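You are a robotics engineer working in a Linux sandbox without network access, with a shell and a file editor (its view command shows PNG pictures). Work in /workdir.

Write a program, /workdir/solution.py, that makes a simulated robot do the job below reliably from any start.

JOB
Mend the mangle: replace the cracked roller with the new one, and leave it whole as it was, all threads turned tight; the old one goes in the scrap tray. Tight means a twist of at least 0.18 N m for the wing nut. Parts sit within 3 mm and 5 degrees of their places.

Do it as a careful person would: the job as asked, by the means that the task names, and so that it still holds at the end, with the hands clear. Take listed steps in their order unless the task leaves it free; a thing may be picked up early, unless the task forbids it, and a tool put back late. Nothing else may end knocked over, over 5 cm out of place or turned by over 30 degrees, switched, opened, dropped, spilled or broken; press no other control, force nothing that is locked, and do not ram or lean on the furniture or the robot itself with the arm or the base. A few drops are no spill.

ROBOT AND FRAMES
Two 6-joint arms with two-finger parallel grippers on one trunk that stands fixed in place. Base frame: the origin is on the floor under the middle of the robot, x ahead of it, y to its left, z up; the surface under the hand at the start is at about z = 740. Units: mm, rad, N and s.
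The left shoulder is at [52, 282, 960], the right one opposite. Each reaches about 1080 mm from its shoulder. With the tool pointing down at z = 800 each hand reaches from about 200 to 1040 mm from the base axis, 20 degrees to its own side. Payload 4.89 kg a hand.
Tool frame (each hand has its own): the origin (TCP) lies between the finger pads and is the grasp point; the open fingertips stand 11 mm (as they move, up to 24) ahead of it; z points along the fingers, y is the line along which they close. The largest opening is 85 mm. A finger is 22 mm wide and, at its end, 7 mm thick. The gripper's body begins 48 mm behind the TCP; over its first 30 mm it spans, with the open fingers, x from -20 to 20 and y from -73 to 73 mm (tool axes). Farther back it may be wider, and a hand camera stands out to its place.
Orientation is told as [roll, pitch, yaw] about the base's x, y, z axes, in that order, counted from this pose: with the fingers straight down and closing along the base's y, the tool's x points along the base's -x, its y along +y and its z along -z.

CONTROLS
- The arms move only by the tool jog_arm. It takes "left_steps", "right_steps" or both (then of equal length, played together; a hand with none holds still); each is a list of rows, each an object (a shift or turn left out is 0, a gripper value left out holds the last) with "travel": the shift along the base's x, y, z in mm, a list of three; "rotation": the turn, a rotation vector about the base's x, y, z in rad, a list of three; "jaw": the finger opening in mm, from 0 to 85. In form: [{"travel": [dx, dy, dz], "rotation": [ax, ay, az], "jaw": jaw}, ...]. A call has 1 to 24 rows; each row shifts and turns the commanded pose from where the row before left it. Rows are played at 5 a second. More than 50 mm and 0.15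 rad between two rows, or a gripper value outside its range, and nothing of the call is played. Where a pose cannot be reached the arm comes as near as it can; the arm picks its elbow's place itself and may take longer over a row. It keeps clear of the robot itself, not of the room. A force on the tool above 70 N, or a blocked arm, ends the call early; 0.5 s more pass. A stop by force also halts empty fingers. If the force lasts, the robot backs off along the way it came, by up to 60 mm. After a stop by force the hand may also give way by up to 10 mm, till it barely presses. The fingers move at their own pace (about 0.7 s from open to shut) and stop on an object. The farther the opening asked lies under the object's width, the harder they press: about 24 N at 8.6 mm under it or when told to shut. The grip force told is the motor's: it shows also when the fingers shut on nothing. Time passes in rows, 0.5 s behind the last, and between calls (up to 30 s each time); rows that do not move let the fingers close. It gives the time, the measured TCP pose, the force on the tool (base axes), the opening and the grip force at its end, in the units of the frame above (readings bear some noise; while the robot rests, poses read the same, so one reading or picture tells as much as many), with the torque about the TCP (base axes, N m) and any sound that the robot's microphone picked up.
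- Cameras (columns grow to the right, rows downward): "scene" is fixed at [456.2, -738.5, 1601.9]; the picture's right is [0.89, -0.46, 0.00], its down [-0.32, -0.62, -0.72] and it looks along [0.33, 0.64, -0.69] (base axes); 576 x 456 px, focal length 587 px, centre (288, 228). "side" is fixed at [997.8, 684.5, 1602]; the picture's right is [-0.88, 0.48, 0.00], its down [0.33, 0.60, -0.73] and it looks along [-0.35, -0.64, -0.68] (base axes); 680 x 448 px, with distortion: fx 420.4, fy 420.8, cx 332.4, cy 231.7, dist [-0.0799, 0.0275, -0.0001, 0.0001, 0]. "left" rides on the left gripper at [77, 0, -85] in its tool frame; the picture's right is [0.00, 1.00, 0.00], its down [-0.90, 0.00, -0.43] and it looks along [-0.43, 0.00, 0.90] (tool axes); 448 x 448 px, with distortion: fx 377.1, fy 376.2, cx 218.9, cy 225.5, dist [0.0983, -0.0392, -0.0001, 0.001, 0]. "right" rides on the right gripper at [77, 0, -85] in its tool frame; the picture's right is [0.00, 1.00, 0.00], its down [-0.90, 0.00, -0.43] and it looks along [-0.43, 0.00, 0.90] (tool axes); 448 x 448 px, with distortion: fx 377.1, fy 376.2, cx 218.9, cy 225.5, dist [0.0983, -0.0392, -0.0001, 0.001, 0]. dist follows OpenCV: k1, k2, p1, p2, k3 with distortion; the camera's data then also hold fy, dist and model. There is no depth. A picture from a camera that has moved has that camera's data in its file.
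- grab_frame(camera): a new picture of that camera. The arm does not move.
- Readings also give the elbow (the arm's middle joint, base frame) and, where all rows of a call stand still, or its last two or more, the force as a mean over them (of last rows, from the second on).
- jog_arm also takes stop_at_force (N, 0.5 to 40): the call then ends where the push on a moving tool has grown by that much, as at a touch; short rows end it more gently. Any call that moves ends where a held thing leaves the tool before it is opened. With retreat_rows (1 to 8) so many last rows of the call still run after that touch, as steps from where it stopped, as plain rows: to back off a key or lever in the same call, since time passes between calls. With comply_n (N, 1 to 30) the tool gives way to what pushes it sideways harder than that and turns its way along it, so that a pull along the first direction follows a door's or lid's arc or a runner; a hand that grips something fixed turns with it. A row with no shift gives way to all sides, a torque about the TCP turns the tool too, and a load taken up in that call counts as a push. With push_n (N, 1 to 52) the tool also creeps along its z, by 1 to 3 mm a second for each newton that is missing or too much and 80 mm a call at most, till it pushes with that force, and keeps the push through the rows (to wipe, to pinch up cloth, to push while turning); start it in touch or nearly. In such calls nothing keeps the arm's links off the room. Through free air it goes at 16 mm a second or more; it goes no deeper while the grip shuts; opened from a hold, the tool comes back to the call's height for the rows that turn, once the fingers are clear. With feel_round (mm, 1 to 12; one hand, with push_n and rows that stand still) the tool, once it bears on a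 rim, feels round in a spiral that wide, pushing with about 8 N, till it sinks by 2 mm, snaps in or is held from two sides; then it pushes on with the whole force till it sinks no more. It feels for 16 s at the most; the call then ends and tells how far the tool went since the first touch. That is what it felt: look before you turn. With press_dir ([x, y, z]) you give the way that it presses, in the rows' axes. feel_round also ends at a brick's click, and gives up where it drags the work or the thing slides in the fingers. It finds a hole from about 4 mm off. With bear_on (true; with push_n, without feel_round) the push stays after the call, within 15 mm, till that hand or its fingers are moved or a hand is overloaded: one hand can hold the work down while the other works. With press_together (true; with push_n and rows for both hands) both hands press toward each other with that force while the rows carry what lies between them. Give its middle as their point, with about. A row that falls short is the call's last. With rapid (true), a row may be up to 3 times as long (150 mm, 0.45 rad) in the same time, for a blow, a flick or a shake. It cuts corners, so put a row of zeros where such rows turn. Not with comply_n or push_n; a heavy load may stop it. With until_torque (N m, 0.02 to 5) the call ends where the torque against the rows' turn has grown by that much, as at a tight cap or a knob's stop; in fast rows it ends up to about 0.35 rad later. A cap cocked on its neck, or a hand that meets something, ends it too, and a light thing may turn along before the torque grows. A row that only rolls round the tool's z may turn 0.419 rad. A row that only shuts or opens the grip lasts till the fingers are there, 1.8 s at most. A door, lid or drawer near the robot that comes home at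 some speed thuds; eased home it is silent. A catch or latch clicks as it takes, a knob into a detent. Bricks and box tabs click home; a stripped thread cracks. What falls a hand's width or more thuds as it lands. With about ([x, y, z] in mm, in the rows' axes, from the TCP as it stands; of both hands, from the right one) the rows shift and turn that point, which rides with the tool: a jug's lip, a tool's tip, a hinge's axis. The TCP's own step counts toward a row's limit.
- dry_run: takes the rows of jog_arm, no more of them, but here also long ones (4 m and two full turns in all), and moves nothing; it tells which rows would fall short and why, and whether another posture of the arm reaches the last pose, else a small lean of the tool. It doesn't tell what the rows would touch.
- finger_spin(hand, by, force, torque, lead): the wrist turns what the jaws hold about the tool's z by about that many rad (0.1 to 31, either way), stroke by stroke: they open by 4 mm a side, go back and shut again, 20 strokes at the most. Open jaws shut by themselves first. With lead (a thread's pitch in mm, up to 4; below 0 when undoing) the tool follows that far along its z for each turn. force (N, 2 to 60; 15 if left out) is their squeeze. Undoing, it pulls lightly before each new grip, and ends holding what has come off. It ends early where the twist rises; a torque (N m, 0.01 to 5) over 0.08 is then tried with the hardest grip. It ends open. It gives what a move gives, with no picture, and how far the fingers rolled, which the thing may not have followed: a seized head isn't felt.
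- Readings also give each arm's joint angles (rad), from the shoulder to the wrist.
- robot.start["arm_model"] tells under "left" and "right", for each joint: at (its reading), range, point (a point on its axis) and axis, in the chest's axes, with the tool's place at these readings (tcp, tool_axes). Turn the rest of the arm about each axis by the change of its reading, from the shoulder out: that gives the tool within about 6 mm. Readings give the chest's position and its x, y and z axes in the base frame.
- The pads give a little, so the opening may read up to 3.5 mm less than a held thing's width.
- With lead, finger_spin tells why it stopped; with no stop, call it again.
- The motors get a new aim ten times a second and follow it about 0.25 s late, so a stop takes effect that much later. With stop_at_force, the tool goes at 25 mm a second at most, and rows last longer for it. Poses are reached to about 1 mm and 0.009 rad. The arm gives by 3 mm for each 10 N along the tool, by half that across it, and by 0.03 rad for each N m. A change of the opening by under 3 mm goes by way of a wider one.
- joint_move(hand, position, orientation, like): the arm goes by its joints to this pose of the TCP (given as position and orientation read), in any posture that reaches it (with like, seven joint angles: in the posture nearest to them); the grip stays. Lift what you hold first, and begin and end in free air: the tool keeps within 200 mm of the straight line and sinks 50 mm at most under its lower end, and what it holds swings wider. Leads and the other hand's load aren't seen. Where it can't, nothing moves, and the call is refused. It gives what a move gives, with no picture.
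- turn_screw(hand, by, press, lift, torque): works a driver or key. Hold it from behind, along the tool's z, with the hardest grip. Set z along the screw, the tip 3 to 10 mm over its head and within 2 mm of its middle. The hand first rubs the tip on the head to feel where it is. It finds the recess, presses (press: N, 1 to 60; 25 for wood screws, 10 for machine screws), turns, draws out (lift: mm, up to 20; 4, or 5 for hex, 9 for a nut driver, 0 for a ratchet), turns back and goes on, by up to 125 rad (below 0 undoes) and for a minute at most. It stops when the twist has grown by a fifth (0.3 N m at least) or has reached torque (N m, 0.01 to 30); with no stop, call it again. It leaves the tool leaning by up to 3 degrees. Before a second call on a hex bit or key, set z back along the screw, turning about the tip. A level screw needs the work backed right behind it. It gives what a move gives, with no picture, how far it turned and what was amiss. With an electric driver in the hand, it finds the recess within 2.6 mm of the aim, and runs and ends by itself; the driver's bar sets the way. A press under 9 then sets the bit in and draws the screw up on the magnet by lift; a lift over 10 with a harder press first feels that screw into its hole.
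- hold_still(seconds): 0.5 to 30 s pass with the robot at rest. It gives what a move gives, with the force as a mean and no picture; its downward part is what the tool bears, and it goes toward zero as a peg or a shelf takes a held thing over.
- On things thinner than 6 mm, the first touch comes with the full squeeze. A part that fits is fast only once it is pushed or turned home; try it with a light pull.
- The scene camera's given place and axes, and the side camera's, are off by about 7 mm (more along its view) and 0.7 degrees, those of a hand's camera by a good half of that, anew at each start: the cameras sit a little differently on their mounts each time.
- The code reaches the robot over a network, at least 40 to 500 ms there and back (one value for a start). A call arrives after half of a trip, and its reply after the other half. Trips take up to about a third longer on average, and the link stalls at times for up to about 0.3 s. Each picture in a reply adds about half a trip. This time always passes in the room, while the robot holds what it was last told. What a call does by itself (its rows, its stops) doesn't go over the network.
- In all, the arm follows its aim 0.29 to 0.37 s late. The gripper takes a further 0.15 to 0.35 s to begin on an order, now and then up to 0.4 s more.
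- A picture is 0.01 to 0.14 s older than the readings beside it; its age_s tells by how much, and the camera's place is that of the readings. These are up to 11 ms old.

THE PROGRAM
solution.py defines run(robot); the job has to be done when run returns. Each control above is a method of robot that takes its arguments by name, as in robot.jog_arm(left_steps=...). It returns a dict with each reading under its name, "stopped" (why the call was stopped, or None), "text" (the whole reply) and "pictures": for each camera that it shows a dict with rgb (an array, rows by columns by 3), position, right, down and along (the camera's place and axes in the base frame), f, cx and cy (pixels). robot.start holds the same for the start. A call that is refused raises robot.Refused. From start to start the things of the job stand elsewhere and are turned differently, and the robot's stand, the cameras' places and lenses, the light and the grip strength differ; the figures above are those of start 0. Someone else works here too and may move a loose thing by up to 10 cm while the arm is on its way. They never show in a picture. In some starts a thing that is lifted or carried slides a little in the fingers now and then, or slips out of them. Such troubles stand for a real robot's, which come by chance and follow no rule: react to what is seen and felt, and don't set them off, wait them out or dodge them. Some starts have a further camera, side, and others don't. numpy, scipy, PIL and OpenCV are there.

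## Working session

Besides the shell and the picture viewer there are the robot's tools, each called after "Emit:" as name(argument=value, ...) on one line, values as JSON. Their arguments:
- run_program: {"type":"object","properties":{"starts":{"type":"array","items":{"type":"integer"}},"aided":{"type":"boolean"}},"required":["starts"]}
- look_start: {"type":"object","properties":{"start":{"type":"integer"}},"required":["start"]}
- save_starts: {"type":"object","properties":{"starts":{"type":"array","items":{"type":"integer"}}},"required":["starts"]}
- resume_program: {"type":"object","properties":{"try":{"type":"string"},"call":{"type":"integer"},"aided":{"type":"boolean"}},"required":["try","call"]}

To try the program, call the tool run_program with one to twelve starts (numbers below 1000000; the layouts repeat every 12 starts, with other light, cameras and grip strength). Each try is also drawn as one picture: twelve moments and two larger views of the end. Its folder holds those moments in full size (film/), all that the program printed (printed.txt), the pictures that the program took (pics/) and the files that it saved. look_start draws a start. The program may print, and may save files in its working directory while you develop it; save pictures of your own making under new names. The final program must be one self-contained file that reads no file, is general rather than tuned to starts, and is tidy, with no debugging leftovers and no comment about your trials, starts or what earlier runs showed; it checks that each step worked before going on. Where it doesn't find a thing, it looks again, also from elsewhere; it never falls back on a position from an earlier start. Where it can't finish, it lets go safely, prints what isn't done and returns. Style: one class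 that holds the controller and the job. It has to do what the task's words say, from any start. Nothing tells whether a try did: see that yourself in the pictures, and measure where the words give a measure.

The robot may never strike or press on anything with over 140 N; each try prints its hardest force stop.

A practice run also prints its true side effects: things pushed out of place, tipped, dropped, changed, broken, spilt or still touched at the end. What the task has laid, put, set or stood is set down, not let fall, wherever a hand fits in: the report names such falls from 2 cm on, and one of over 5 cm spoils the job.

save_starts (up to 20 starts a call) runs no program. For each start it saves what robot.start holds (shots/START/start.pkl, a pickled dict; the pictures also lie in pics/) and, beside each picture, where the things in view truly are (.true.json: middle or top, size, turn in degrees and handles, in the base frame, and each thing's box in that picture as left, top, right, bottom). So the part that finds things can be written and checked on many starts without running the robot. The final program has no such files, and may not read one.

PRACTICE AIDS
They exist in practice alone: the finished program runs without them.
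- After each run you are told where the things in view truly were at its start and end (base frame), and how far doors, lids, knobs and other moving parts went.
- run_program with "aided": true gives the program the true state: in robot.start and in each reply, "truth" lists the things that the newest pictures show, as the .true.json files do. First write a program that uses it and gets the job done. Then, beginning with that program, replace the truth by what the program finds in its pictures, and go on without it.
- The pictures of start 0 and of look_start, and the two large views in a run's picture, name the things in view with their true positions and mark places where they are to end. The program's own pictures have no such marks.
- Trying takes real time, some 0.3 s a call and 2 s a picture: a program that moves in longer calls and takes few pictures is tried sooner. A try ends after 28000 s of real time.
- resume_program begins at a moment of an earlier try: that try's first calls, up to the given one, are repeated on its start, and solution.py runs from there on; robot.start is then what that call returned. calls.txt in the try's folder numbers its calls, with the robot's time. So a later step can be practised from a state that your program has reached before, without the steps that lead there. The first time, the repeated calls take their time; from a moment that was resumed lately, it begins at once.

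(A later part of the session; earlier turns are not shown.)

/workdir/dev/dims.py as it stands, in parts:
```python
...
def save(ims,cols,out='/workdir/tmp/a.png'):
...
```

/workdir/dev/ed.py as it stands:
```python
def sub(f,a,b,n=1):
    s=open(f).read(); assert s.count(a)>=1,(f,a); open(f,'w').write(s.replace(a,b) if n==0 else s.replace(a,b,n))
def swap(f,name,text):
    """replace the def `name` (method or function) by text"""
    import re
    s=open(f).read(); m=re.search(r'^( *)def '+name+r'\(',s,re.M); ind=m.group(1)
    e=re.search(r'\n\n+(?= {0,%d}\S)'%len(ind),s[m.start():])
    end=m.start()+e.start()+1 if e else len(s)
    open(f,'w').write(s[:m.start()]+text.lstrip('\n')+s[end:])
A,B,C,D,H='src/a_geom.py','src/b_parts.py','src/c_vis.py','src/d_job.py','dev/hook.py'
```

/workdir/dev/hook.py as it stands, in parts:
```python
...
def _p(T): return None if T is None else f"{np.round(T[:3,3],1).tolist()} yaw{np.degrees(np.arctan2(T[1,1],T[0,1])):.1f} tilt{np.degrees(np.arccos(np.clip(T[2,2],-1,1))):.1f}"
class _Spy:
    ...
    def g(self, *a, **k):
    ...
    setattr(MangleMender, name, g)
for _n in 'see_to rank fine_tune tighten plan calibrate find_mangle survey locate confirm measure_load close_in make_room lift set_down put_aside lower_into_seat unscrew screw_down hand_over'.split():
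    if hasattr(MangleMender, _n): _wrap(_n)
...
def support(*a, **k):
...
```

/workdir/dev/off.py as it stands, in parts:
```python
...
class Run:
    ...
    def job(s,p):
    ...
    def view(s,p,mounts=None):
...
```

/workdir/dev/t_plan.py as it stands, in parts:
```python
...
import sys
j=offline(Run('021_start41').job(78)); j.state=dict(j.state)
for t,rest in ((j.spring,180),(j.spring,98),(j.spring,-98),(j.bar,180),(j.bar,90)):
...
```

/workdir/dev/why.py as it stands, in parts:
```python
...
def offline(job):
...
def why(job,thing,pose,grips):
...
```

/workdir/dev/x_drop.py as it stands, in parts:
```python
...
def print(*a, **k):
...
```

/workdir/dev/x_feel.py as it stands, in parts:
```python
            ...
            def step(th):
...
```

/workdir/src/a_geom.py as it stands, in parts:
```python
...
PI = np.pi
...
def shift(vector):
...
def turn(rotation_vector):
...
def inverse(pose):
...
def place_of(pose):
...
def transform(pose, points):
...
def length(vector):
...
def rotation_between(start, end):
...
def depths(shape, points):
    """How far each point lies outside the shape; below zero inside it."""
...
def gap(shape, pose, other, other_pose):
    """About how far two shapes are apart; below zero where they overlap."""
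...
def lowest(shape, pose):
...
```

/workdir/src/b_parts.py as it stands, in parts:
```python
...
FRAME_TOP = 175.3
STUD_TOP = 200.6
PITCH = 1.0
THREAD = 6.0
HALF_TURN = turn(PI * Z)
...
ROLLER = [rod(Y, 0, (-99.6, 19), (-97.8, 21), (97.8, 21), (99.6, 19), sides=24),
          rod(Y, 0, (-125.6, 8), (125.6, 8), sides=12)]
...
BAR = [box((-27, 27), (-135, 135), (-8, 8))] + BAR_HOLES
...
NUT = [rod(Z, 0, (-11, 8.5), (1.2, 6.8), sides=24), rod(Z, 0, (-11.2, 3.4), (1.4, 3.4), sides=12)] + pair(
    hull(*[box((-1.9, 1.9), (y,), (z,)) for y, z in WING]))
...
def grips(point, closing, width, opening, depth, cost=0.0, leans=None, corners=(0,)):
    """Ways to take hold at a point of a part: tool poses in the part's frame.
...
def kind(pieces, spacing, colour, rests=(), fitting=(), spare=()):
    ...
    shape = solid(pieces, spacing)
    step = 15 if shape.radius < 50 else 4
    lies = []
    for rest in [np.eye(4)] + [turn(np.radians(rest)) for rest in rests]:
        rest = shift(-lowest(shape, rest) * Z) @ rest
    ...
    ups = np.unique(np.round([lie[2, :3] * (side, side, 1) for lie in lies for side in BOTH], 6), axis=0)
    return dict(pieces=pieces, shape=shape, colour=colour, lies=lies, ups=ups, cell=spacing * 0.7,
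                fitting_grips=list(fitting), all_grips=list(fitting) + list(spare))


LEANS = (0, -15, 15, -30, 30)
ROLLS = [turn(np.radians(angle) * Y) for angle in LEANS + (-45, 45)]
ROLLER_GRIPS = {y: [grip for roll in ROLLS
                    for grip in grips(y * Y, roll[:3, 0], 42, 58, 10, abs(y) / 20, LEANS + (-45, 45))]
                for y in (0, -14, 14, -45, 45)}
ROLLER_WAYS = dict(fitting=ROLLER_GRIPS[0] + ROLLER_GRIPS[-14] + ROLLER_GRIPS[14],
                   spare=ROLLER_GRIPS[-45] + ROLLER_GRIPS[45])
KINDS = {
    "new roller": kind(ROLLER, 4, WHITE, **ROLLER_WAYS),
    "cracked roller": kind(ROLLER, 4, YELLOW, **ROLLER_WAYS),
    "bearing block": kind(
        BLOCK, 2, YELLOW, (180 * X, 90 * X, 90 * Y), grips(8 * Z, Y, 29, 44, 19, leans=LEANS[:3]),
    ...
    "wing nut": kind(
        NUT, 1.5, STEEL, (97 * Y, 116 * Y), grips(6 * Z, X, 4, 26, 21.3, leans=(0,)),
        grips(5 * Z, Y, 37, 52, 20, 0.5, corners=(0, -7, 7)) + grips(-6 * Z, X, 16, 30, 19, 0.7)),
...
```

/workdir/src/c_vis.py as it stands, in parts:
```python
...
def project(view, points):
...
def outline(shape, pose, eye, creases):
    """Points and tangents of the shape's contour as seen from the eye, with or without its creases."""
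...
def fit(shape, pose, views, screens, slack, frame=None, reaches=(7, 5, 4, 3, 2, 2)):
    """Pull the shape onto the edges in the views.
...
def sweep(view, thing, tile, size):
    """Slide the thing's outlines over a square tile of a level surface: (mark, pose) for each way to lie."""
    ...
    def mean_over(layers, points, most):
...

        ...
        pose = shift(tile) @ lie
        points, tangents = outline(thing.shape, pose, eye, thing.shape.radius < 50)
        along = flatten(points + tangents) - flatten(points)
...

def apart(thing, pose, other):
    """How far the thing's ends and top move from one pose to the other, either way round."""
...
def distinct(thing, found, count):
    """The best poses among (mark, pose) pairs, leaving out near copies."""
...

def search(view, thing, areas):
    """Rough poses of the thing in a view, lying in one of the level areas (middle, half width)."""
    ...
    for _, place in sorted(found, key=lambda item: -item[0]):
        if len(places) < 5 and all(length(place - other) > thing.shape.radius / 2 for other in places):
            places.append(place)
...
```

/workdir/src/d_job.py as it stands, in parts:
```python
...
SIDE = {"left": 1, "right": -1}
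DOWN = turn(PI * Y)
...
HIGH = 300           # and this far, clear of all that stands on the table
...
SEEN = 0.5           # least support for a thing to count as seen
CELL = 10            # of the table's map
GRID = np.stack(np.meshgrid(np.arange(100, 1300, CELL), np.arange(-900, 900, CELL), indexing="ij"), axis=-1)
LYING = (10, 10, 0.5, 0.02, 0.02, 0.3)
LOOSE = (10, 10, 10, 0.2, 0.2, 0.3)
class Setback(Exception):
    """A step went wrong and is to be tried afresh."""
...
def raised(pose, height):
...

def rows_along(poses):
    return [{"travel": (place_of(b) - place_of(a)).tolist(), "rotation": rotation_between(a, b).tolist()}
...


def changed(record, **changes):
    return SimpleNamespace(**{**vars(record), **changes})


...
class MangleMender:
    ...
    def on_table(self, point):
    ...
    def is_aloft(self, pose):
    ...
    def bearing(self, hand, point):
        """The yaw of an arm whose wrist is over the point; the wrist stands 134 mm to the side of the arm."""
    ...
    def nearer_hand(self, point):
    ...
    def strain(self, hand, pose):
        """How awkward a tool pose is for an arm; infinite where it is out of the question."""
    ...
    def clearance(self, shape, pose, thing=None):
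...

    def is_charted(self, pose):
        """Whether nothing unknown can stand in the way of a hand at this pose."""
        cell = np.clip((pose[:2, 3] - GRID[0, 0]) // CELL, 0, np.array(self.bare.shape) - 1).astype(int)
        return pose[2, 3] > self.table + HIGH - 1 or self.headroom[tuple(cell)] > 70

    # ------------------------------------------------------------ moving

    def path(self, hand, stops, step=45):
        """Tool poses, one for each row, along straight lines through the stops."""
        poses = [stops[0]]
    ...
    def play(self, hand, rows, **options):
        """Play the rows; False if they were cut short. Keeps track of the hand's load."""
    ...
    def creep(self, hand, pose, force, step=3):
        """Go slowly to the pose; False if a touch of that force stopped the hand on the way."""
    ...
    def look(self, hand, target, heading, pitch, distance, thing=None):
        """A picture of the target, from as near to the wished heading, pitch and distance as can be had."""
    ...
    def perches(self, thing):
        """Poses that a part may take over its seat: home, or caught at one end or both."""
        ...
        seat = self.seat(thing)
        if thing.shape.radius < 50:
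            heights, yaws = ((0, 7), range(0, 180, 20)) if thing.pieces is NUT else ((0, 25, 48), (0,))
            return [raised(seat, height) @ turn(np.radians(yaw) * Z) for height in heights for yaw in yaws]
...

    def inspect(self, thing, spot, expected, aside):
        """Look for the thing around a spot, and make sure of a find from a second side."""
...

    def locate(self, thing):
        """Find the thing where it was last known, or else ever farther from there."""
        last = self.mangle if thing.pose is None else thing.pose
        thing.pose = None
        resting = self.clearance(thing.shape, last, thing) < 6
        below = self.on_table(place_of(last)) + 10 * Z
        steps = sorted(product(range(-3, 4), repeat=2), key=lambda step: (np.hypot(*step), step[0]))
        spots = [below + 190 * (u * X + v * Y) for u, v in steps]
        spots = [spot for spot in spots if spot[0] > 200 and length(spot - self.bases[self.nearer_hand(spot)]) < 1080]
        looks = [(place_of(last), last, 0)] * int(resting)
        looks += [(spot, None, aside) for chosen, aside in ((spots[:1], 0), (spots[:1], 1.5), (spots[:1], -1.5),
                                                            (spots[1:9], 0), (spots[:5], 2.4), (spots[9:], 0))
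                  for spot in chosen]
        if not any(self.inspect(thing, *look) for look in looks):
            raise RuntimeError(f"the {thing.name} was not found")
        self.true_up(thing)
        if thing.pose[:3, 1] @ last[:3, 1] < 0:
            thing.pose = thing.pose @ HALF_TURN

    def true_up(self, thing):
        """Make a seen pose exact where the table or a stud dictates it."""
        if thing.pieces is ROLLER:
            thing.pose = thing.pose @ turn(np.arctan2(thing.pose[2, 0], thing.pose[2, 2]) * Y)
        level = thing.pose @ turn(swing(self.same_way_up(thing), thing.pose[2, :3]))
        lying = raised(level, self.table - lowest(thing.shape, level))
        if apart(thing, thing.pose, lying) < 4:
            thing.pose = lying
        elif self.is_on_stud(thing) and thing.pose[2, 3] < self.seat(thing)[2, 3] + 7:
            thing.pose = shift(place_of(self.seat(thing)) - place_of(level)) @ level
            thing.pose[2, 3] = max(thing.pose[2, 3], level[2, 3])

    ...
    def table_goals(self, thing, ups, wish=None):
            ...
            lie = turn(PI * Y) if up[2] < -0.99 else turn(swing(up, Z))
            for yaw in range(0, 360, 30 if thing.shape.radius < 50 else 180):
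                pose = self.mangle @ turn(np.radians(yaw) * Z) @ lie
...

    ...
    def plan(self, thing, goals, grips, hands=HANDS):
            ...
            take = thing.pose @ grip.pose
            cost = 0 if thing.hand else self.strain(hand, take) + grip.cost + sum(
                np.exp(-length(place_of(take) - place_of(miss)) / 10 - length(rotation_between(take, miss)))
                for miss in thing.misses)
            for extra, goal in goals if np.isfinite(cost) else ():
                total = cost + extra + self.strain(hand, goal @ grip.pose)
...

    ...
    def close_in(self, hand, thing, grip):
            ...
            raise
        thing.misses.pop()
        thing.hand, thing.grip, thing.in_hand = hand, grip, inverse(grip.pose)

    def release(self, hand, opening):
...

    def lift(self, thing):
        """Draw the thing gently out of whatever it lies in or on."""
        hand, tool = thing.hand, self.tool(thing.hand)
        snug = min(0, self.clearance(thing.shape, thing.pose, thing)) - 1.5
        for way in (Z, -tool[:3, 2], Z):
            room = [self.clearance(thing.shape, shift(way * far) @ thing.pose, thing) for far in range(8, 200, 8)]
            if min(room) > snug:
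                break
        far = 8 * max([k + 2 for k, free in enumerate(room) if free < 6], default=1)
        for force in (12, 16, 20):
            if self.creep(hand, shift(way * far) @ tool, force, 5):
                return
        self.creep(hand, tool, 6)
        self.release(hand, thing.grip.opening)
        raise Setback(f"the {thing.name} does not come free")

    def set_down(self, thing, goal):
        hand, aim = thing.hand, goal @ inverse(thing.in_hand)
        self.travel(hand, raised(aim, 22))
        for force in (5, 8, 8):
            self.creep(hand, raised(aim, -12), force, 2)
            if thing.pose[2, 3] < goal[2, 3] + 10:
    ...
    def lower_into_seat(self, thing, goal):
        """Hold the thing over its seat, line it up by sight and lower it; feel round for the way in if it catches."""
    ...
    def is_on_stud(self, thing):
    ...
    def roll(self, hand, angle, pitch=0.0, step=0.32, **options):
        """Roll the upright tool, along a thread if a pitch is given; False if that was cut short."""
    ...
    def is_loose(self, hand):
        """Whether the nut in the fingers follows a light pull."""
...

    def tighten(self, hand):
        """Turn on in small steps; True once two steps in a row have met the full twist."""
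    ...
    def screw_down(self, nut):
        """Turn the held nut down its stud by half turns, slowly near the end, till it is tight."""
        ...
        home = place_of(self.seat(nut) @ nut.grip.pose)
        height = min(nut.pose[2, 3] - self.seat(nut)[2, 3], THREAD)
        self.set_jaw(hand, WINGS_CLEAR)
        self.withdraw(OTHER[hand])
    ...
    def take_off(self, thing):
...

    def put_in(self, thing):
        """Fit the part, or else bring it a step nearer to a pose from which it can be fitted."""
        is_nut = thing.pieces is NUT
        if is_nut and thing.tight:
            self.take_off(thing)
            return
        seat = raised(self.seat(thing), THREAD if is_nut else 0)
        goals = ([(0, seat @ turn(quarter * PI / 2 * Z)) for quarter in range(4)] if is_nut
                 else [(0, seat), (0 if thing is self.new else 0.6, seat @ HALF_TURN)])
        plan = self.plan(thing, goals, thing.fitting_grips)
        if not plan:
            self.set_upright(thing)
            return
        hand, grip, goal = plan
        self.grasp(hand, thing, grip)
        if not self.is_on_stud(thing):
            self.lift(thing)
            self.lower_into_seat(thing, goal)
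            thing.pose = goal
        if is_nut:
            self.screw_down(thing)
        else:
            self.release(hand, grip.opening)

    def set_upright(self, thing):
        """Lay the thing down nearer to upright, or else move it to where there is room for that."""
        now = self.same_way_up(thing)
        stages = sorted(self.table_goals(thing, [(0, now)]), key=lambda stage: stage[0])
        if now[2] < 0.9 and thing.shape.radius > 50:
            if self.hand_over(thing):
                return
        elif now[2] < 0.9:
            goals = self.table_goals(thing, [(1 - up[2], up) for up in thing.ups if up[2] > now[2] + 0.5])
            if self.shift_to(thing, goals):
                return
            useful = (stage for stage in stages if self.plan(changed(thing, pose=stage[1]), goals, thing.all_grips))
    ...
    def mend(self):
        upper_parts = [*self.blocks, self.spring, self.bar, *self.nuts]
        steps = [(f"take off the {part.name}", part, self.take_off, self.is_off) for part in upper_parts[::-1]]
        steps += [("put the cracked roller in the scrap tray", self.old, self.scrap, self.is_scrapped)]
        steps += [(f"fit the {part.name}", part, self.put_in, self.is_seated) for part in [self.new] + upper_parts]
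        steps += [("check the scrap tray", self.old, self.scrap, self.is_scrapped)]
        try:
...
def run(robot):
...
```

```bash
cd /workdir && python - <<'E'
exec(open('dev/ed.py').read())
swap(D,'rank','''
    def is_possible(self, thing, pose, slack):
        """Whether the thing at this pose is clear of the table and the mangle, and is not just its twin."""
        firm = [(shape, at) for shape, at in self.others(thing) if shape is self.frame or self.is_aloft(at)]
        twins = [at for shape, at in self.others(thing) if shape is thing.shape]
        return (lowest(thing.shape, pose) > self.table - slack
                and depths(self.frame, transform(inverse(self.mangle), [place_of(pose)]))[0] > 0
                and all(length(place_of(at) - place_of(pose)) > 18 for at in twins)
                and all(gap(thing.shape, pose, *other) > -slack for other in firm))

    def rank(self, thing, views, starts, slack):
        """Fit the thing from each start: (support, pose) of the possible outcomes, best first."""
        others, ranked = self.others(thing), []
        for start in starts:
            pose = fit(thing.shape, start, views, others, slack, reaches=thing.reaches)
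            mark = support(thing.shape, pose, views, others, thing.colour)
            if mark > 0.3 and self.is_possible(thing, pose, 12 / len(views)):
                ranked.append((mark, pose))
        return sorted(ranked, key=lambda hit: -hit[0])
''')
sub(B,"cell=spacing * 0.7,\n","cell=spacing * 0.7,\n                is_long=is_long, reaches=(13, 10) * is_long + (7, 5, 4, 3, 2, 2),\n")
sub(B,"    step = 15 if shape.radius < 50 else 4\n","    is_long = bool(shape.radius > 50)\n    step = 4 if is_long else 15\n")
sub(B,"(97 * Y, 116 * Y)","(97 * Y, 116 * Y, 180 * Y)")
sub(B,'''LEANS = (0, -15''','''def leaning_lies(thing, pitch):
    """Ways for a long thing to lean on something at this pitch, with one end on the table."""
    rolls = (0,) if thing.pieces is ROLLER else range(0, 180, 45) if thing.pieces is BAR else range(0, 360, 90)
    rests = [turn(np.radians(pitch) * X) @ turn(np.radians(roll) * Y) for roll in rolls]
    return [shift(-lowest(thing.shape, rest) * Z) @ turn(np.radians(yaw) * Z) @ rest
            for rest in rests for yaw in range(0, 360, 6)]


LEANS = (0, -15''')
sub(D,'''    def inspect(self, thing''','''    def guesses(self, thing, view, spot, leaning):
        """Rough poses of the thing around a spot: lying on the table or the mangle, or if asked leaning."""
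        areas, poses = [(self.on_table(spot), 170)], []
        for pitch in range(20, 80, 10) if leaning else ():
            poses += search(view, changed(thing, lies=leaning_lies(thing, pitch)), areas, 2)
        if length(spot[:2] - self.mangle[:2, 3]) < 250:
            levels = ((FRAME_TOP - 50, FRAME_TOP, STUD_TOP) if thing.is_long
                      else (FRAME_TOP + (16 if thing.pieces is NUT else 0),))
            areas += [(transform(self.mangle, (0, y, level)), 40) for level in levels
                      for y in ((0,) if thing.is_long else (-95, 0, 95))]
            poses += self.perches(thing)
        return poses + search(view, thing, areas)

    def inspect(self, thing''')
sub(C,"def search(view, thing, areas):","def search(view, thing, areas, most_places=5):")
sub(C,"if len(places) < 5 and all(","if len(places) < most_places and all(")
E
cat > dev/t_find.py <<'E'
exec(open('/workdir/dev/why.py').read())
from multiprocessing import Pool
def one(a):
    s,name,p,lean=a; r=Run(s); v=r.view(p); j=v.job
    t=next(x for x in j.things if x.name==name and x.pose is None)
    c=[x for x in v.truth if x['name']==name]
    eye=place_of(v.pose); spot=eye+v.pose[:3,2]*(750-eye[2])/v.pose[2,2]; t0=time.time()
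    out=j.rank(t,[v],j.guesses(t,v,spot,lean),(10,10,3,.1,.1,.3))
    return f"{s} {name} p{p} {lean} true {c[0]['centre']} {[(round(float(m),2),q[:3,3].round().astype(int).tolist(),round(np.degrees(np.arcsin(abs(q[2,1]))))) for m,q in out[:3]]} {time.time()-t0:.0f}s"
if __name__=='__main__':
    A=[('022_start45','new roller',p,0) for p in (77,81,88)]+[('022_start42','cracked roller',p,0) for p in (59,60,61)]+[('022_start39','cracked roller',p,0) for p in (63,64,65)]+[('022_start41','cracked roller',p,l) for p in (65,66,70) for l in (0,1)]+[('022_start36','top bar',p,1) for p in (33,35,36,37,38,39,40,41,42)]
    for l in Pool(4).map(one,A): print(l)
E
nproc; python dev/t_find.py
```

```text
2
022_start45 new roller p77 0 true [618.0, 503.0, 761.0] [(0.85, [618, 503, 761], 2), (0.83, [618, 503, 761], 2), (0.83, [618, 503, 761], 2)] 2s
022_start45 new roller p81 0 true [618.0, 503.0, 761.0] [(0.77, [618, 504, 757], 3), (0.77, [618, 504, 757], 3), (0.34, [641, 494, 762], 8)] 3s
022_start45 new roller p88 0 true [618.0, 503.0, 761.0] [(0.66, [617, 504, 758], 1)] 3s
022_start42 cracked roller p59 0 true [932.0, -260.0, 779.0] [(0.84, [931, -260, 779], 7), (0.37, [939, -254, 768], 2)] 3s
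022_start42 cracked roller p60 0 true [932.0, -260.0, 779.0] [(0.59, [937, -258, 766], 4), (0.5, [934, -233, 766], 2), (0.5, [941, -287, 766], 2)] 2s
022_start42 cracked roller p61 0 true [932.0, -260.0, 779.0] [(0.89, [932, -259, 780], 7), (0.38, [933, -255, 773], 2)] 3s
022_start39 cracked roller p63 0 true [951.0, -318.0, 776.0] [(0.84, [951, -317, 775], 5), (0.51, [953, -317, 776], 5), (0.32, [952, -316, 769], 4)] 3s
022_start39 cracked roller p64 0 true [951.0, -318.0, 776.0] [(0.52, [952, -299, 768], 2), (0.42, [955, -303, 764], 3)] 3s
022_start39 cracked roller p65 0 true [951.0, -318.0, 776.0] [(0.89, [950, -318, 777], 5), (0.89, [950, -318, 776], 5), (0.4, [955, -341, 766], 6)] 3s
022_start41 cracked roller p65 0 true [896.0, 189.0, 783.0] [(0.76, [904, 189, 772], 10), (0.54, [904, 191, 768], 7), (0.43, [738, 162, 767], 5)] 4s
022_start41 cracked roller p65 1 true [896.0, 189.0, 783.0] [(0.76, [904, 189, 772], 10), (0.55, [901, 181, 786], 20), (0.54, [904, 191, 768], 7)] 15s
022_start41 cracked roller p66 0 true [896.0, 189.0, 783.0] [(0.8, [898, 193, 774], 6), (0.78, [901, 192, 770], 8), (0.75, [904, 194, 765], 5)] 2s
022_start41 cracked roller p66 1 true [896.0, 189.0, 783.0] [(0.8, [898, 193, 774], 6), (0.8, [895, 190, 782], 10), (0.79, [894, 189, 784], 12)] 13s
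022_start41 cracked roller p70 0 true [896.0, 189.0, 783.0] [(0.73, [900, 189, 770], 8), (0.42, [904, 190, 761], 4), (0.39, [736, 155, 767], 4)] 3s
022_start41 cracked roller p70 1 true [896.0, 189.0, 783.0] [(0.77, [894, 189, 785], 13), (0.73, [900, 189, 770], 8), (0.51, [901, 183, 785], 20)] 14s
022_start36 top bar p33 1 true [686.0, 66.0, 860.0] [(0.84, [685, 66, 864], 59), (0.8, [688, -10, 859], 57), (0.68, [686, 69, 866], 57)] 35s
022_start36 top bar p35 1 true [686.0, 66.0, 860.0] [(0.64, [577, 41, 849], 49), (0.64, [638, -15, 830], 28), (0.61, [607, -48, 859], 48)] 29s
022_start36 top bar p36 1 true [686.0, 66.0, 860.0] [(0.71, [635, -103, 867], 63), (0.6, [651, -98, 858], 63), (0.55, [642, -127, 871], 67)] 32s
022_start36 top bar p37 1 true [686.0, 66.0, 860.0] [(0.61, [655, 87, 870], 66), (0.61, [683, 79, 862], 60), (0.58, [710, 80, 861], 48)] 31s
022_start36 top bar p38 1 true [686.0, 66.0, 860.0] [(0.77, [948, -152, 846], 38), (0.66, [968, -142, 844], 39), (0.62, [773, 76, 872], 60)] 27s
022_start36 top bar p39 1 true [686.0, 66.0, 860.0] [(0.63, [685, 84, 885], 59), (0.61, [702, 3, 756], 2), (0.6, [702, 3, 756], 2)] 32s
022_start36 top bar p40 1 true [686.0, 66.0, 860.0] [(0.92, [686, 67, 861], 59), (0.91, [686, 67, 859], 59), (0.8, [796, 0, 767], 0)] 26s
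022_start36 top bar p41 1 true [686.0, 66.0, 860.0] [(0.91, [685, 67, 859], 59), (0.91, [685, 67, 859], 59), (0.68, [688, 76, 861], 59)] 27s
022_start36 top bar p42 1 true [686.0, 66.0, 860.0] [(0.73, [690, 70, 850], 57), (0.67, [678, -61, 870], 67), (0.6, [688, -3, 865], 58)] 14s
```

```bash
cd /workdir && cat > dev/marks.py <<'E'
exec(open('/workdir/dev/why.py').read())
import re
from collections import defaultdict
S=defaultdict(list)
for d in sorted(sum([glob.glob('runs/'+a+'_*') for a in sys.argv[1:]],[])):
    r=Run(d[5:])
    for l in open(d+'/log.txt'):
        m=re.match(r' *rank p(\d+) 2 (\[\(.*)',l)
        if not m: continue
        p=int(m.group(1)); top=eval(m.group(2))[0]; names=['scrap tray','cracked roller','new roller','bearing block','bearing block','leaf spring','top bar','wing nut','wing nut']
        none={n for n,t in zip(names,r.ps[p-r.p0][5]) if t['pose'] is None}
        if len(none)!=1: continue
        n=none.pop(); c=[length(np.array(x['centre'])-top[1]) for x in r.pics[p-r.p0][2].get('truth') or [] if x['name']==n]
        S[n,min(c,default=99)<(14 if n=='scrap tray' else 6)].append((top[0],d[5:8]+'_'+d[14:]+f'p{p}'))
for k in sorted(S):
    v=sorted(S[k]); print(k[0],k[1],len(v),np.percentile([x[0] for x in v],[10,50,90]), v[:4] if k[1] else v[-4:])
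E
python dev/marks.py 021 022
```

```text
bearing block True 44 [0.6  0.75 0.85] [(0.56, '022_41p41'), (0.57, '022_44p41'), (0.57, '022_45p39'), (0.6, '022_43p38')]
cracked roller True 27 [0.67 0.77 0.82] [(0.63, '021_44p45'), (0.63, '022_40p49'), (0.64, '022_43p49'), (0.69, '022_45p50')]
leaf spring True 17 [0.68 0.72 0.79] [(0.62, '022_40p106'), (0.67, '022_42p37'), (0.68, '021_42p78'), (0.69, '021_39p32')]
new roller False 21 [0.31 0.35 0.43] [(0.43, '021_24p65'), (0.43, '022_45p100'), (0.44, '021_40p53'), (0.46, '021_40p56')]
new roller True 41 [0.56 0.63 0.79] [(0.54, '021_41p60'), (0.54, '021_44p58'), (0.54, '022_47p84'), (0.54, '022_47p96')]
scrap tray True 5 [0.6  0.66 0.71] [(0.57, '022_38p51'), (0.65, '022_46p76'), (0.66, '022_39p60'), (0.71, '021_47p96')]
top bar False 2 [0.34 0.41 0.48] [(0.32, '022_40p31'), (0.5, '022_36p39')]
top bar True 14 [0.83 0.92 0.94] [(0.78, '022_41p35'), (0.83, '022_37p100'), (0.83, '022_45p33'), (0.84, '022_40p33')]
wing nut False 46 [0.34 0.43 0.53] [(0.54, '022_46p171'), (0.54, '022_46p180'), (0.55, '022_46p161'), (0.57, '022_46p242')]
wing nut True 39 [0.49 0.6  0.69] [(0.38, '022_40p131'), (0.38, '022_40p137'), (0.45, '022_46p23'), (0.47, '022_38p149')]
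```

```bash
cd /workdir && python - <<'E' 2>&1 | cut -c1-200
exec(open('dev/why.py').read())
import re
ims=[]
for s,ps in (('022_start46',(23,154,161,242)),('022_start38',(149,)),('022_start40',(131,))):
    r=Run(s); L=open(r.dir+'/log.txt').read()
    for p in ps:
        top=eval(re.search(rf'rank p{p} 2 (.*)',L).group(1))[0]; print(s,p,top)
        for q in (p-1,p):
            v=r.view(q); u=project(v,np.array([top[1]],float))[0]
            ims.append(Image.fromarray(v.rgb).crop((u[0]-60,u[1]-60,u[0]+60,u[1]+60)).resize((240,240),3))
save(ims,6)
E
```

```text
022_start46 23 (0.45, [613, -221, 747], 98)
022_start46 154 (0.52, [1130, 223, 753], 7)
022_start46 161 (0.55, [1137, 221, 747], 7)
022_start46 242 (0.57, [441, 886, 765], 109)
022_start38 149 (0.47, [778, -133, 747], 5)
022_start40 131 (0.38, [672, 244, 748], 11)
```

View /workdir/tmp/a.png

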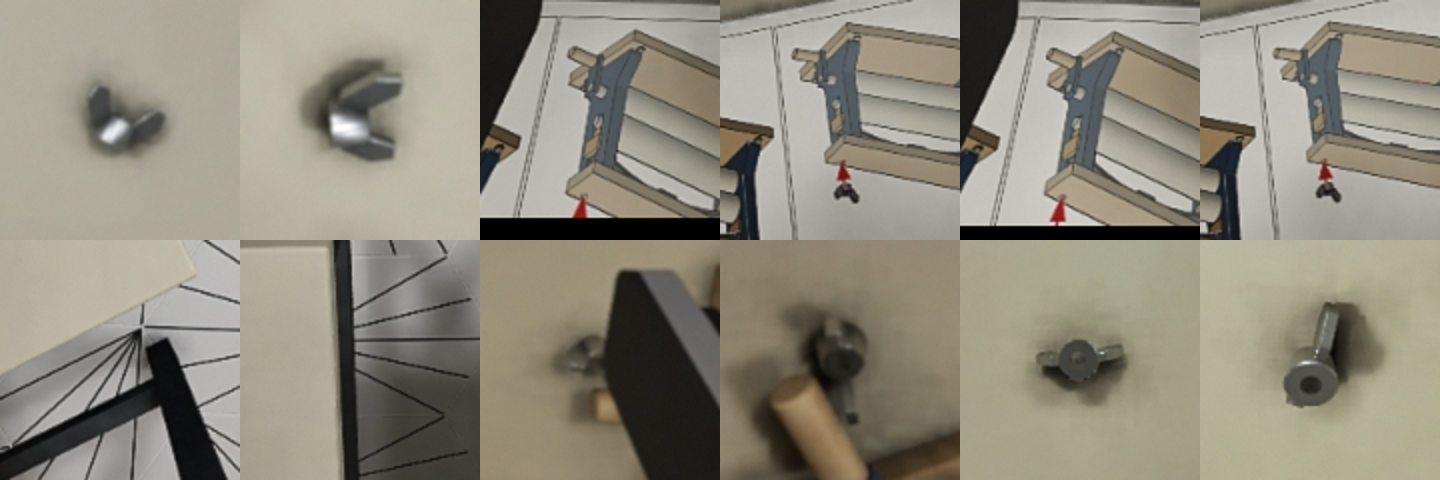

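```bash
cd /workdir && python - <<'E'
exec(open('dev/ed.py').read())
swap(D,'inspect','''
    def inspect(self, thing, spot, aside=0, expected=None, leaning=False):
        """Look for the thing around a spot; True if it is found."""
        hand = self.nearer_hand(spot)
        distance = (350 if thing.is_long else 270) + 70 * (expected is None) + 80 * leaning
        aloft = self.is_aloft(shift(spot))
        heading = aside + (-0.6 * SIDE[hand] if aloft else self.bearing(hand, spot))
        view = self.look(hand, spot, heading, 0.6 if aloft else 0.3, distance, thing)
        if view is None:
            return False
        if expected is not None:
            for mark, pose in self.rank(thing, [view], [expected], LYING):
                if mark > SEEN + 0.12 and apart(thing, pose, expected) < (2.5 if aloft else 8):
                    thing.pose, thing.views = pose, [view]
                    return True
        ranked = self.rank(thing, [view], self.guesses(thing, view, spot, leaning), (10, 10, 3, 0.1, 0.1, 0.3))
        for _ in range(2):
            if not ranked or ranked[0][0] < SEEN - 0.08:
                break
            place = place_of(ranked[0][1])
            if self.verify(thing, view, heading, [hit for hit in ranked if length(place_of(hit[1]) - place) < 25]):
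                return True
            ranked = [hit for hit in ranked if length(place_of(hit[1]) - place) >= 25]
        return False

    def verify(self, thing, first, heading, ranked):
        """Check what one view seems to show from a second side, and if in doubt from a third."""
        views = [first]
        for aside, pitch, distance in ((-1.1, 0.6, 230), (1.0, 0.35, 190)):
            place = place_of(ranked[0][1])
            ray = place - place_of(first.pose)
            hand = self.nearer_hand(place)
            view = self.look(hand, place, heading + aside * SIDE[hand], pitch, distance + 100 * thing.is_long, thing)
            if view is None:
                continue
            views.append(view)
            starts = [shift(ray / ray[2] * up) @ pose for pose in distinct(thing, ranked, 4) for up in (0, 10, 20)]
            starts += distinct(thing, sweep(view, thing, self.on_table(place), 16 * thing.cell), 6)
            ranked = self.rank(thing, views, starts, LOOSE)
            if not ranked or ranked[0][0] < SEEN - 0.08:
                break
            if ranked[0][0] > (SEEN if len(views) > 2 else SEEN + 0.03 if thing.is_long else SEEN + 0.1):
                thing.pose, thing.views = ranked[0][1], views
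                return True
        return False
''')
swap(D,'locate','''
    def locate(self, thing):
        """Find the thing where it was last known, or else ever farther from there."""
        last = self.mangle if thing.pose is None else thing.pose
        thing.pose = None
        steps = sorted(product(range(-3, 4), repeat=2), key=lambda step: (np.hypot(*step), step[0]))
        spots = [self.on_table(place_of(last)) + (190 * u, 190 * v, 10) for u, v in steps]
        spots = [spot for spot in spots if spot[0] > 200 and self.is_over_table(spot)]
        looks = [(place_of(last), 0, last)] * int(self.clearance(thing.shape, last, thing) < 6)
        looks += [*product(spots[:1], (0, 1.5, -1.5)), *product(spots[1:9], (0,))]
        looks += [(transform(self.mangle, (x, y, 50)), aside, None, thing.is_long)
                  for x, y, aside in ((-60, 0, 0), (60, 0, 2.4), (0, 150, -1.5), (0, -150, 1.5))]
        looks += [*product(spots[9:], (0,)), *product(spots[:9], (2.4,))]
        if not any(self.inspect(thing, *look) for look in looks):
            raise RuntimeError(f"the {thing.name} was not found")
        self.true_up(thing)
        if thing.pose[:3, 1] @ last[:3, 1] < 0:
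            thing.pose = thing.pose @ HALF_TURN
        if apart(thing, thing.pose, last) > 30:
            self.check_neighbours(thing)

    def check_neighbours(self, thing):
        """A thing that has strayed may have pushed the loose things that it lies against."""
        for other in self.things:
            if (other is not thing and other.pose is not None and not self.is_aloft(other.pose)
                    and gap(thing.shape, thing.pose, other.shape, other.pose) < 5
                    and self.inspect(other, place_of(other.pose), 0, other.pose)):
                self.true_up(other)
''')
sub(D,'''        if apart(thing, thing.pose, lying) < 4:
            thing.pose = lying
''','''        if apart(thing, thing.pose, lying) < 4:
            thing.pose = lying
        elif not thing.is_long and lying[2, 3] > thing.pose[2, 3] - 3:
            thing.pose = fit(thing.shape, lying, thing.views, self.others(thing), (5, 5, 1e-3, 1e-5, 1e-5, 0.2))
''')
swap(D,'is_charted','''
    def is_charted(self, pose):
        """Whether nothing unknown can stand in the way of a hand at this pose."""
        return pose[2, 3] > self.table + HIGH - 1 or self.headroom[cell_of(place_of(pose))] > 70

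    def is_over_table(self, point):
        row, column = cell_of(point)
        return self.headroom[max(0, row - 8):row + 9, max(0, column - 8):column + 9].max() > 30
''')
sub(D,'''def rows_along(poses):''','''def cell_of(point):
    return tuple(np.clip((point[:2] - GRID[0, 0]) // CELL, 0, np.array(GRID.shape[:2]) - 1).astype(int))


def rows_along(poses):''')
sub(D,"return (lowest(thing.shape, pose) > self.table - slack\n","return (self.is_over_table(place_of(pose)) and lowest(thing.shape, pose) > self.table - slack\n")
sub(D,"        if thing.shape.radius < 50:\n            heights","        if not thing.is_long:\n            heights")
sub(D,"range(0, 360, 30 if thing.shape.radius < 50 else 180)","range(0, 360, 180 if thing.is_long else 30)")
sub(D,"if now[2] < 0.9 and thing.shape.radius > 50:","if now[2] < 0.9 and thing.is_long:")
sub(C,"outline(thing.shape, pose, eye, thing.shape.radius < 50)","outline(thing.shape, pose, eye, not thing.is_long)")
# missed grips
sub(D,'''            cost = 0 if thing.hand else self.strain(hand, take) + grip.cost + sum(
                np.exp(-length(place_of(take) - place_of(miss)) / 10 - length(rotation_between(take, miss)))
                for miss in thing.misses)
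''','''            cost = 0 if thing.hand else self.strain(hand, take) + grip.cost + distrust(take, thing.misses)
''')
sub(D,'''def changed(record''','''def distrust(tool, misses):
    """The cost of a grip that is like ones that have missed; one that has missed twice is out of the question."""
    cost = sum(np.exp(-length(place_of(tool) - place_of(miss)) / 20) * (tool[:3, 1] @ miss[:3, 1]) ** 4
               * (tool[:3, 2] @ miss[:3, 2]) ** 4 for miss in misses)
    return cost if cost < 1.3 else np.inf


def changed(record''')
sub(D,"        thing.misses.pop()\n","        thing.misses.clear()\n")
# a slip while drawing out: let go on the spot
swap(D,'lift','''
    def lift(self, thing):
        """Draw the thing gently out of whatever it lies in or on; if that fails, leave it there."""
        hand, tool = thing.hand, self.tool(thing.hand)
        snug = min(0, self.clearance(thing.shape, thing.pose, thing)) - 1.5
        for way in (Z, -tool[:3, 2], Z):
            room = [self.clearance(thing.shape, shift(way * far) @ thing.pose, thing) for far in range(8, 200, 8)]
            if min(room) > snug:
                break
        far = 8 * max([k + 2 for k, free in enumerate(room) if free < 6], default=1)
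        try:
            if not any(self.creep(hand, shift(way * far) @ tool, force, 5) for force in (12, 16, 20)):
                thing.misses.append(tool)
                raise Setback(f"the {thing.name} does not come free")
        except Setback:
            if thing.hand:
                thing.hand = None
                self.creep(hand, tool, 5)
                self.release(hand, thing.grip.opening)
            raise
''')
sub(D,'''    def tighten(self, hand):''','''    def catch_thread(self, nut):
        """Press the nut on its stud and turn it in without letting go; then try it with a light pull."""
        hand, seat = nut.hand, self.seat(nut)
        poses = [seat @ turn(-angle * Z) @ inverse(seat) @ self.tool(hand) for angle in np.linspace(0, PI, 24)]
        self.play(hand, rows_along(poses), push_n=4, press_dir=[0, 0, -1], until_torque=0.25)
        if self.is_loose(hand):
            raise Setback("the wing nut did not catch its thread")

    def tighten(self, hand):''')
swap(D,'put_in','''
    def put_in(self, thing):
        """Fit the part, or else bring it a step nearer to a pose from which it can be fitted."""
        seat = self.seat(thing)
        plan = self.plan(thing, [(0, seat), (0 if thing is self.new else 0.6, seat @ HALF_TURN)], thing.fitting_grips)
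        if not plan:
            self.set_upright(thing)
            return
        hand, grip, goal = plan
        self.grasp(hand, thing, grip)
        self.lift(thing)
        self.lower_into_seat(thing, goal)
        thing.pose = goal
        self.release(hand, grip.opening)

    def screw_on(self, nut):
        """Fit the nut, or else bring it a step nearer to that; one that is tight but not home comes off again."""
        if nut.tight:
            self.take_off(nut)
            return
        top = raised(self.seat(nut), THREAD)
        plan = self.plan(nut, [(0, top), (0, top @ HALF_TURN)], nut.fitting_grips)
        if not plan:
            self.set_upright(nut)
            return
        hand, grip, _ = plan
        self.grasp(hand, nut, grip)
        if not self.is_on_stud(nut):
            point = place_of(top @ grip.pose)
            wound_up = shift(point) @ turn((self.bearing(hand, point) + PI / 2) * Z) @ DOWN
            self.lift(nut)
            self.lower_into_seat(nut, wound_up @ inverse(grip.pose))
            self.catch_thread(nut)
        self.screw_down(nut)
''')
sub(D,'''        upper_parts = [*self.blocks, self.spring, self.bar, *self.nuts]
        steps = [(f"take off the {part.name}", part, self.take_off, self.is_off) for part in upper_parts[::-1]]
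''','''        stack = [*self.blocks, self.spring, self.bar]
        steps = [(f"take off the {part.name}", part, self.take_off, self.is_off) for part in (stack + self.nuts)[::-1]]
''')
sub(D,'''for part in [self.new] + upper_parts]
''','''for part in [self.new] + stack]
        steps += [("screw on the wing nut", nut, self.screw_on, self.is_seated) for nut in self.nuts]
''')
sub(D,"height = min(nut.pose[2, 3] - self.seat(nut)[2, 3], THREAD)\n        self.set_jaw","height = min(nut.pose[2, 3] - self.seat(nut)[2, 3], THREAD - PITCH / 2)\n        self.set_jaw")
sub(H,"measure_load close_in","measure_load catch_thread close_in")
s=open(B).read()
a=s.index('ROLLER_GRIPS = {'); b=s.index('KINDS = {')
s=s[:a]+'''ROLLER_WAYS = dict(
    fitting=[grip for roll in ROLLS for y in (0, -14, 14)
             for grip in grips(y * Y, roll[:3, 0], 42, 58, 10, abs(y) / 20, LEANS + (-45, 45))],
    spare=[grip for roll in ROLLS for y in (0, -45, 45)
           for grip in grips(y * Y, roll[:3, 0], 42, 50, 19, 1 + abs(y) / 40, LEANS + (-45, 45))])
'''+s[b:]
open(B,'w').write(s)
E
cat > dev/t_chain.py <<'E'
exec(open('/workdir/dev/why.py').read())
from multiprocessing import Pool
class Done(Exception): pass
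def world(run,stage):
    r=Run(run); p=next(x[2] for x in r.ps if x[3].get('stage')==stage); j=offline(r.job(p+2))
    for t in j.things:
        if t.pose is None: t.pose=next(x[5][j.things.index(t)]['pose'] for x in r.ps[p:] if x[5][j.things.index(t)]['pose'] is not None)
        t.hand=None
    return j
def sim(j,t):
    log=[]
    def grasp(h,th,g): th.hand,th.grip,th.in_hand=h,g,inverse(g.pose); log.append(f'{th.name[-3:]}{g.width}')
    def set_down(th,goal): th.pose,th.hand=goal,None
    def seat(th,goal): raise Done
    j.grasp=j.close_in=grasp; j.set_down=set_down; j.lower_into_seat=seat
    j.lift=j.travel=j.measure_load=j.move=j.release=j.locate=lambda *a,**k:None
    try:
        for _ in range(6): (j.screw_on if t.pieces is NUT else j.put_in)(t)
    except Done: return True,log
    except Setback: return False,log
    return None,log
W={}
def one(a):
    k,idx=a; rng=np.random.default_rng(k); run='021_start'+str([24,38,39,44,45][k%5])
    if run not in W: W[run]=world(run,7)
    j=W[run]; keep=[x.pose for x in j.things]; t=j.things[idx]; t.misses=[]
    for _ in range(999):
        lie=t.lies[rng.integers(len(t.lies))]; c=transform(j.mangle,(rng.normal(-60,130),rng.normal(0,220),0))
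        on=(abs(transform(inverse(j.mangle),c)[:2])<(66,130)).all()
        t.pose=shift(c+14.4*on*Z)@lie
        if j.clearance(t.shape,raised(t.pose,.6),t)>0.2 and c[0]>260: break
    at=transform(inverse(j.mangle),c)[:2].round(); P=t.pose; t0=time.time(); ok,log=sim(j,t)
    for x,p in zip(j.things,keep): x.pose,x.hand=p,None
    return t.name,ok,f'{k} {run[9:]} {at} {_p(P)} {log} {time.time()-t0:.0f}s',len(log),time.time()-t0
if __name__=='__main__':
    n=int(sys.argv[1])
    for idx in map(int,sys.argv[2:]):
        R=Pool(2).map(one,[(k,idx) for k in range(n)])
        print(R[0][0],sum(r[1] is True for r in R),'of',n,'grips',Counter(r[3] for r in R if r[1]),'max s',round(max(r[4] for r in R)))
        for r in [r for r in R if not r[1]][:12]: print('   ',r[1],r[2])
E
time python dev/t_chain.py 40 7 3 2>&1 | cut -c1-200
```

```text
wing nut 14 of 40 grips Counter({2: 7, 1: 4, 3: 3}) max s 147
    False 0 24 [-77. 141.] [666.7, 141.0, 750.7] yaw105.0 tilt180.0 ['nut16', 'nut37'] 29s
    False 1 38 [47. 73.] [841.1, 122.5, 761.5] yaw60.0 tilt97.0 [] 1s
    False 2 39 [-128.  -91.] [665.9, -141.1, 750.5] yaw90.0 tilt180.0 ['nut37', 'nut37'] 35s
    False 3 44 [-392.   92.] [301.7, 242.3, 745.3] yaw60.0 tilt116.0 [] 5s
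    False 4 45 [-83. 366.] [661.0, 516.0, 746.2] yaw-30.0 tilt116.0 ['ler42'] 13s
    False 5 24 [ -5. 250.] [738.5, 250.1, 746.3] yaw45.0 tilt116.0 [] 8s
    False 7 39 [-21. -60.] [772.7, -110.5, 764.9] yaw-150.0 tilt180.0 [] 19s
    False 8 44 [-234. -299.] [460.0, -149.2, 745.3] yaw-45.0 tilt116.0 ['ing22'] 10s
    False 10 24 [-154. -172.] [589.8, -171.9, 746.3] yaw15.0 tilt116.0 ['ing22', 'ock29'] 23s
    False 12 39 [ 76. 163.] [870.0, 112.9, 746.1] yaw-150.0 tilt116.0 [] 6s
    False 13 44 [-51. 290.] [643.1, 440.1, 749.6] yaw120.0 tilt180.0 ['nut37', 'nut37'] 147s
    False 15 24 [  42. -315.] [785.9, -314.7, 750.7] yaw-165.0 tilt180.0 ['nut16', 'nut37'] 31s
bearing block 33 of 40 grips Counter({2: 17, 1: 8, 3: 7, 4: 1}) max s 5
    False 1 38 [47. 73.] [841.1, 122.5, 769.0] yaw-120.0 tilt90.0 [] 3s
    False 12 39 [ 76. 163.] [870.0, 112.9, 754.1] yaw30.0 tilt90.0 [] 3s
    False 21 38 [159. -10.] [953.4, 39.2, 754.0] yaw-150.0 tilt90.0 [] 2s
    False 28 44 [-43. -51.] [651.0, 99.3, 767.6] yaw75.0 tilt90.0 [] 2s
    False 29 45 [-54. -36.] [690.4, 113.7, 767.9] yaw15.0 tilt90.0 [] 2s
    False 32 39 [38. -6.] [831.6, -55.9, 767.9] yaw-45.0 tilt90.0 [] 2s
    False 38 44 [-42.  59.] [651.9, 209.3, 771.7] yaw-15.0 tilt180.0 [] 5s
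real	7m51.680s
user	13m11.094s
sys	0m2.500s
```

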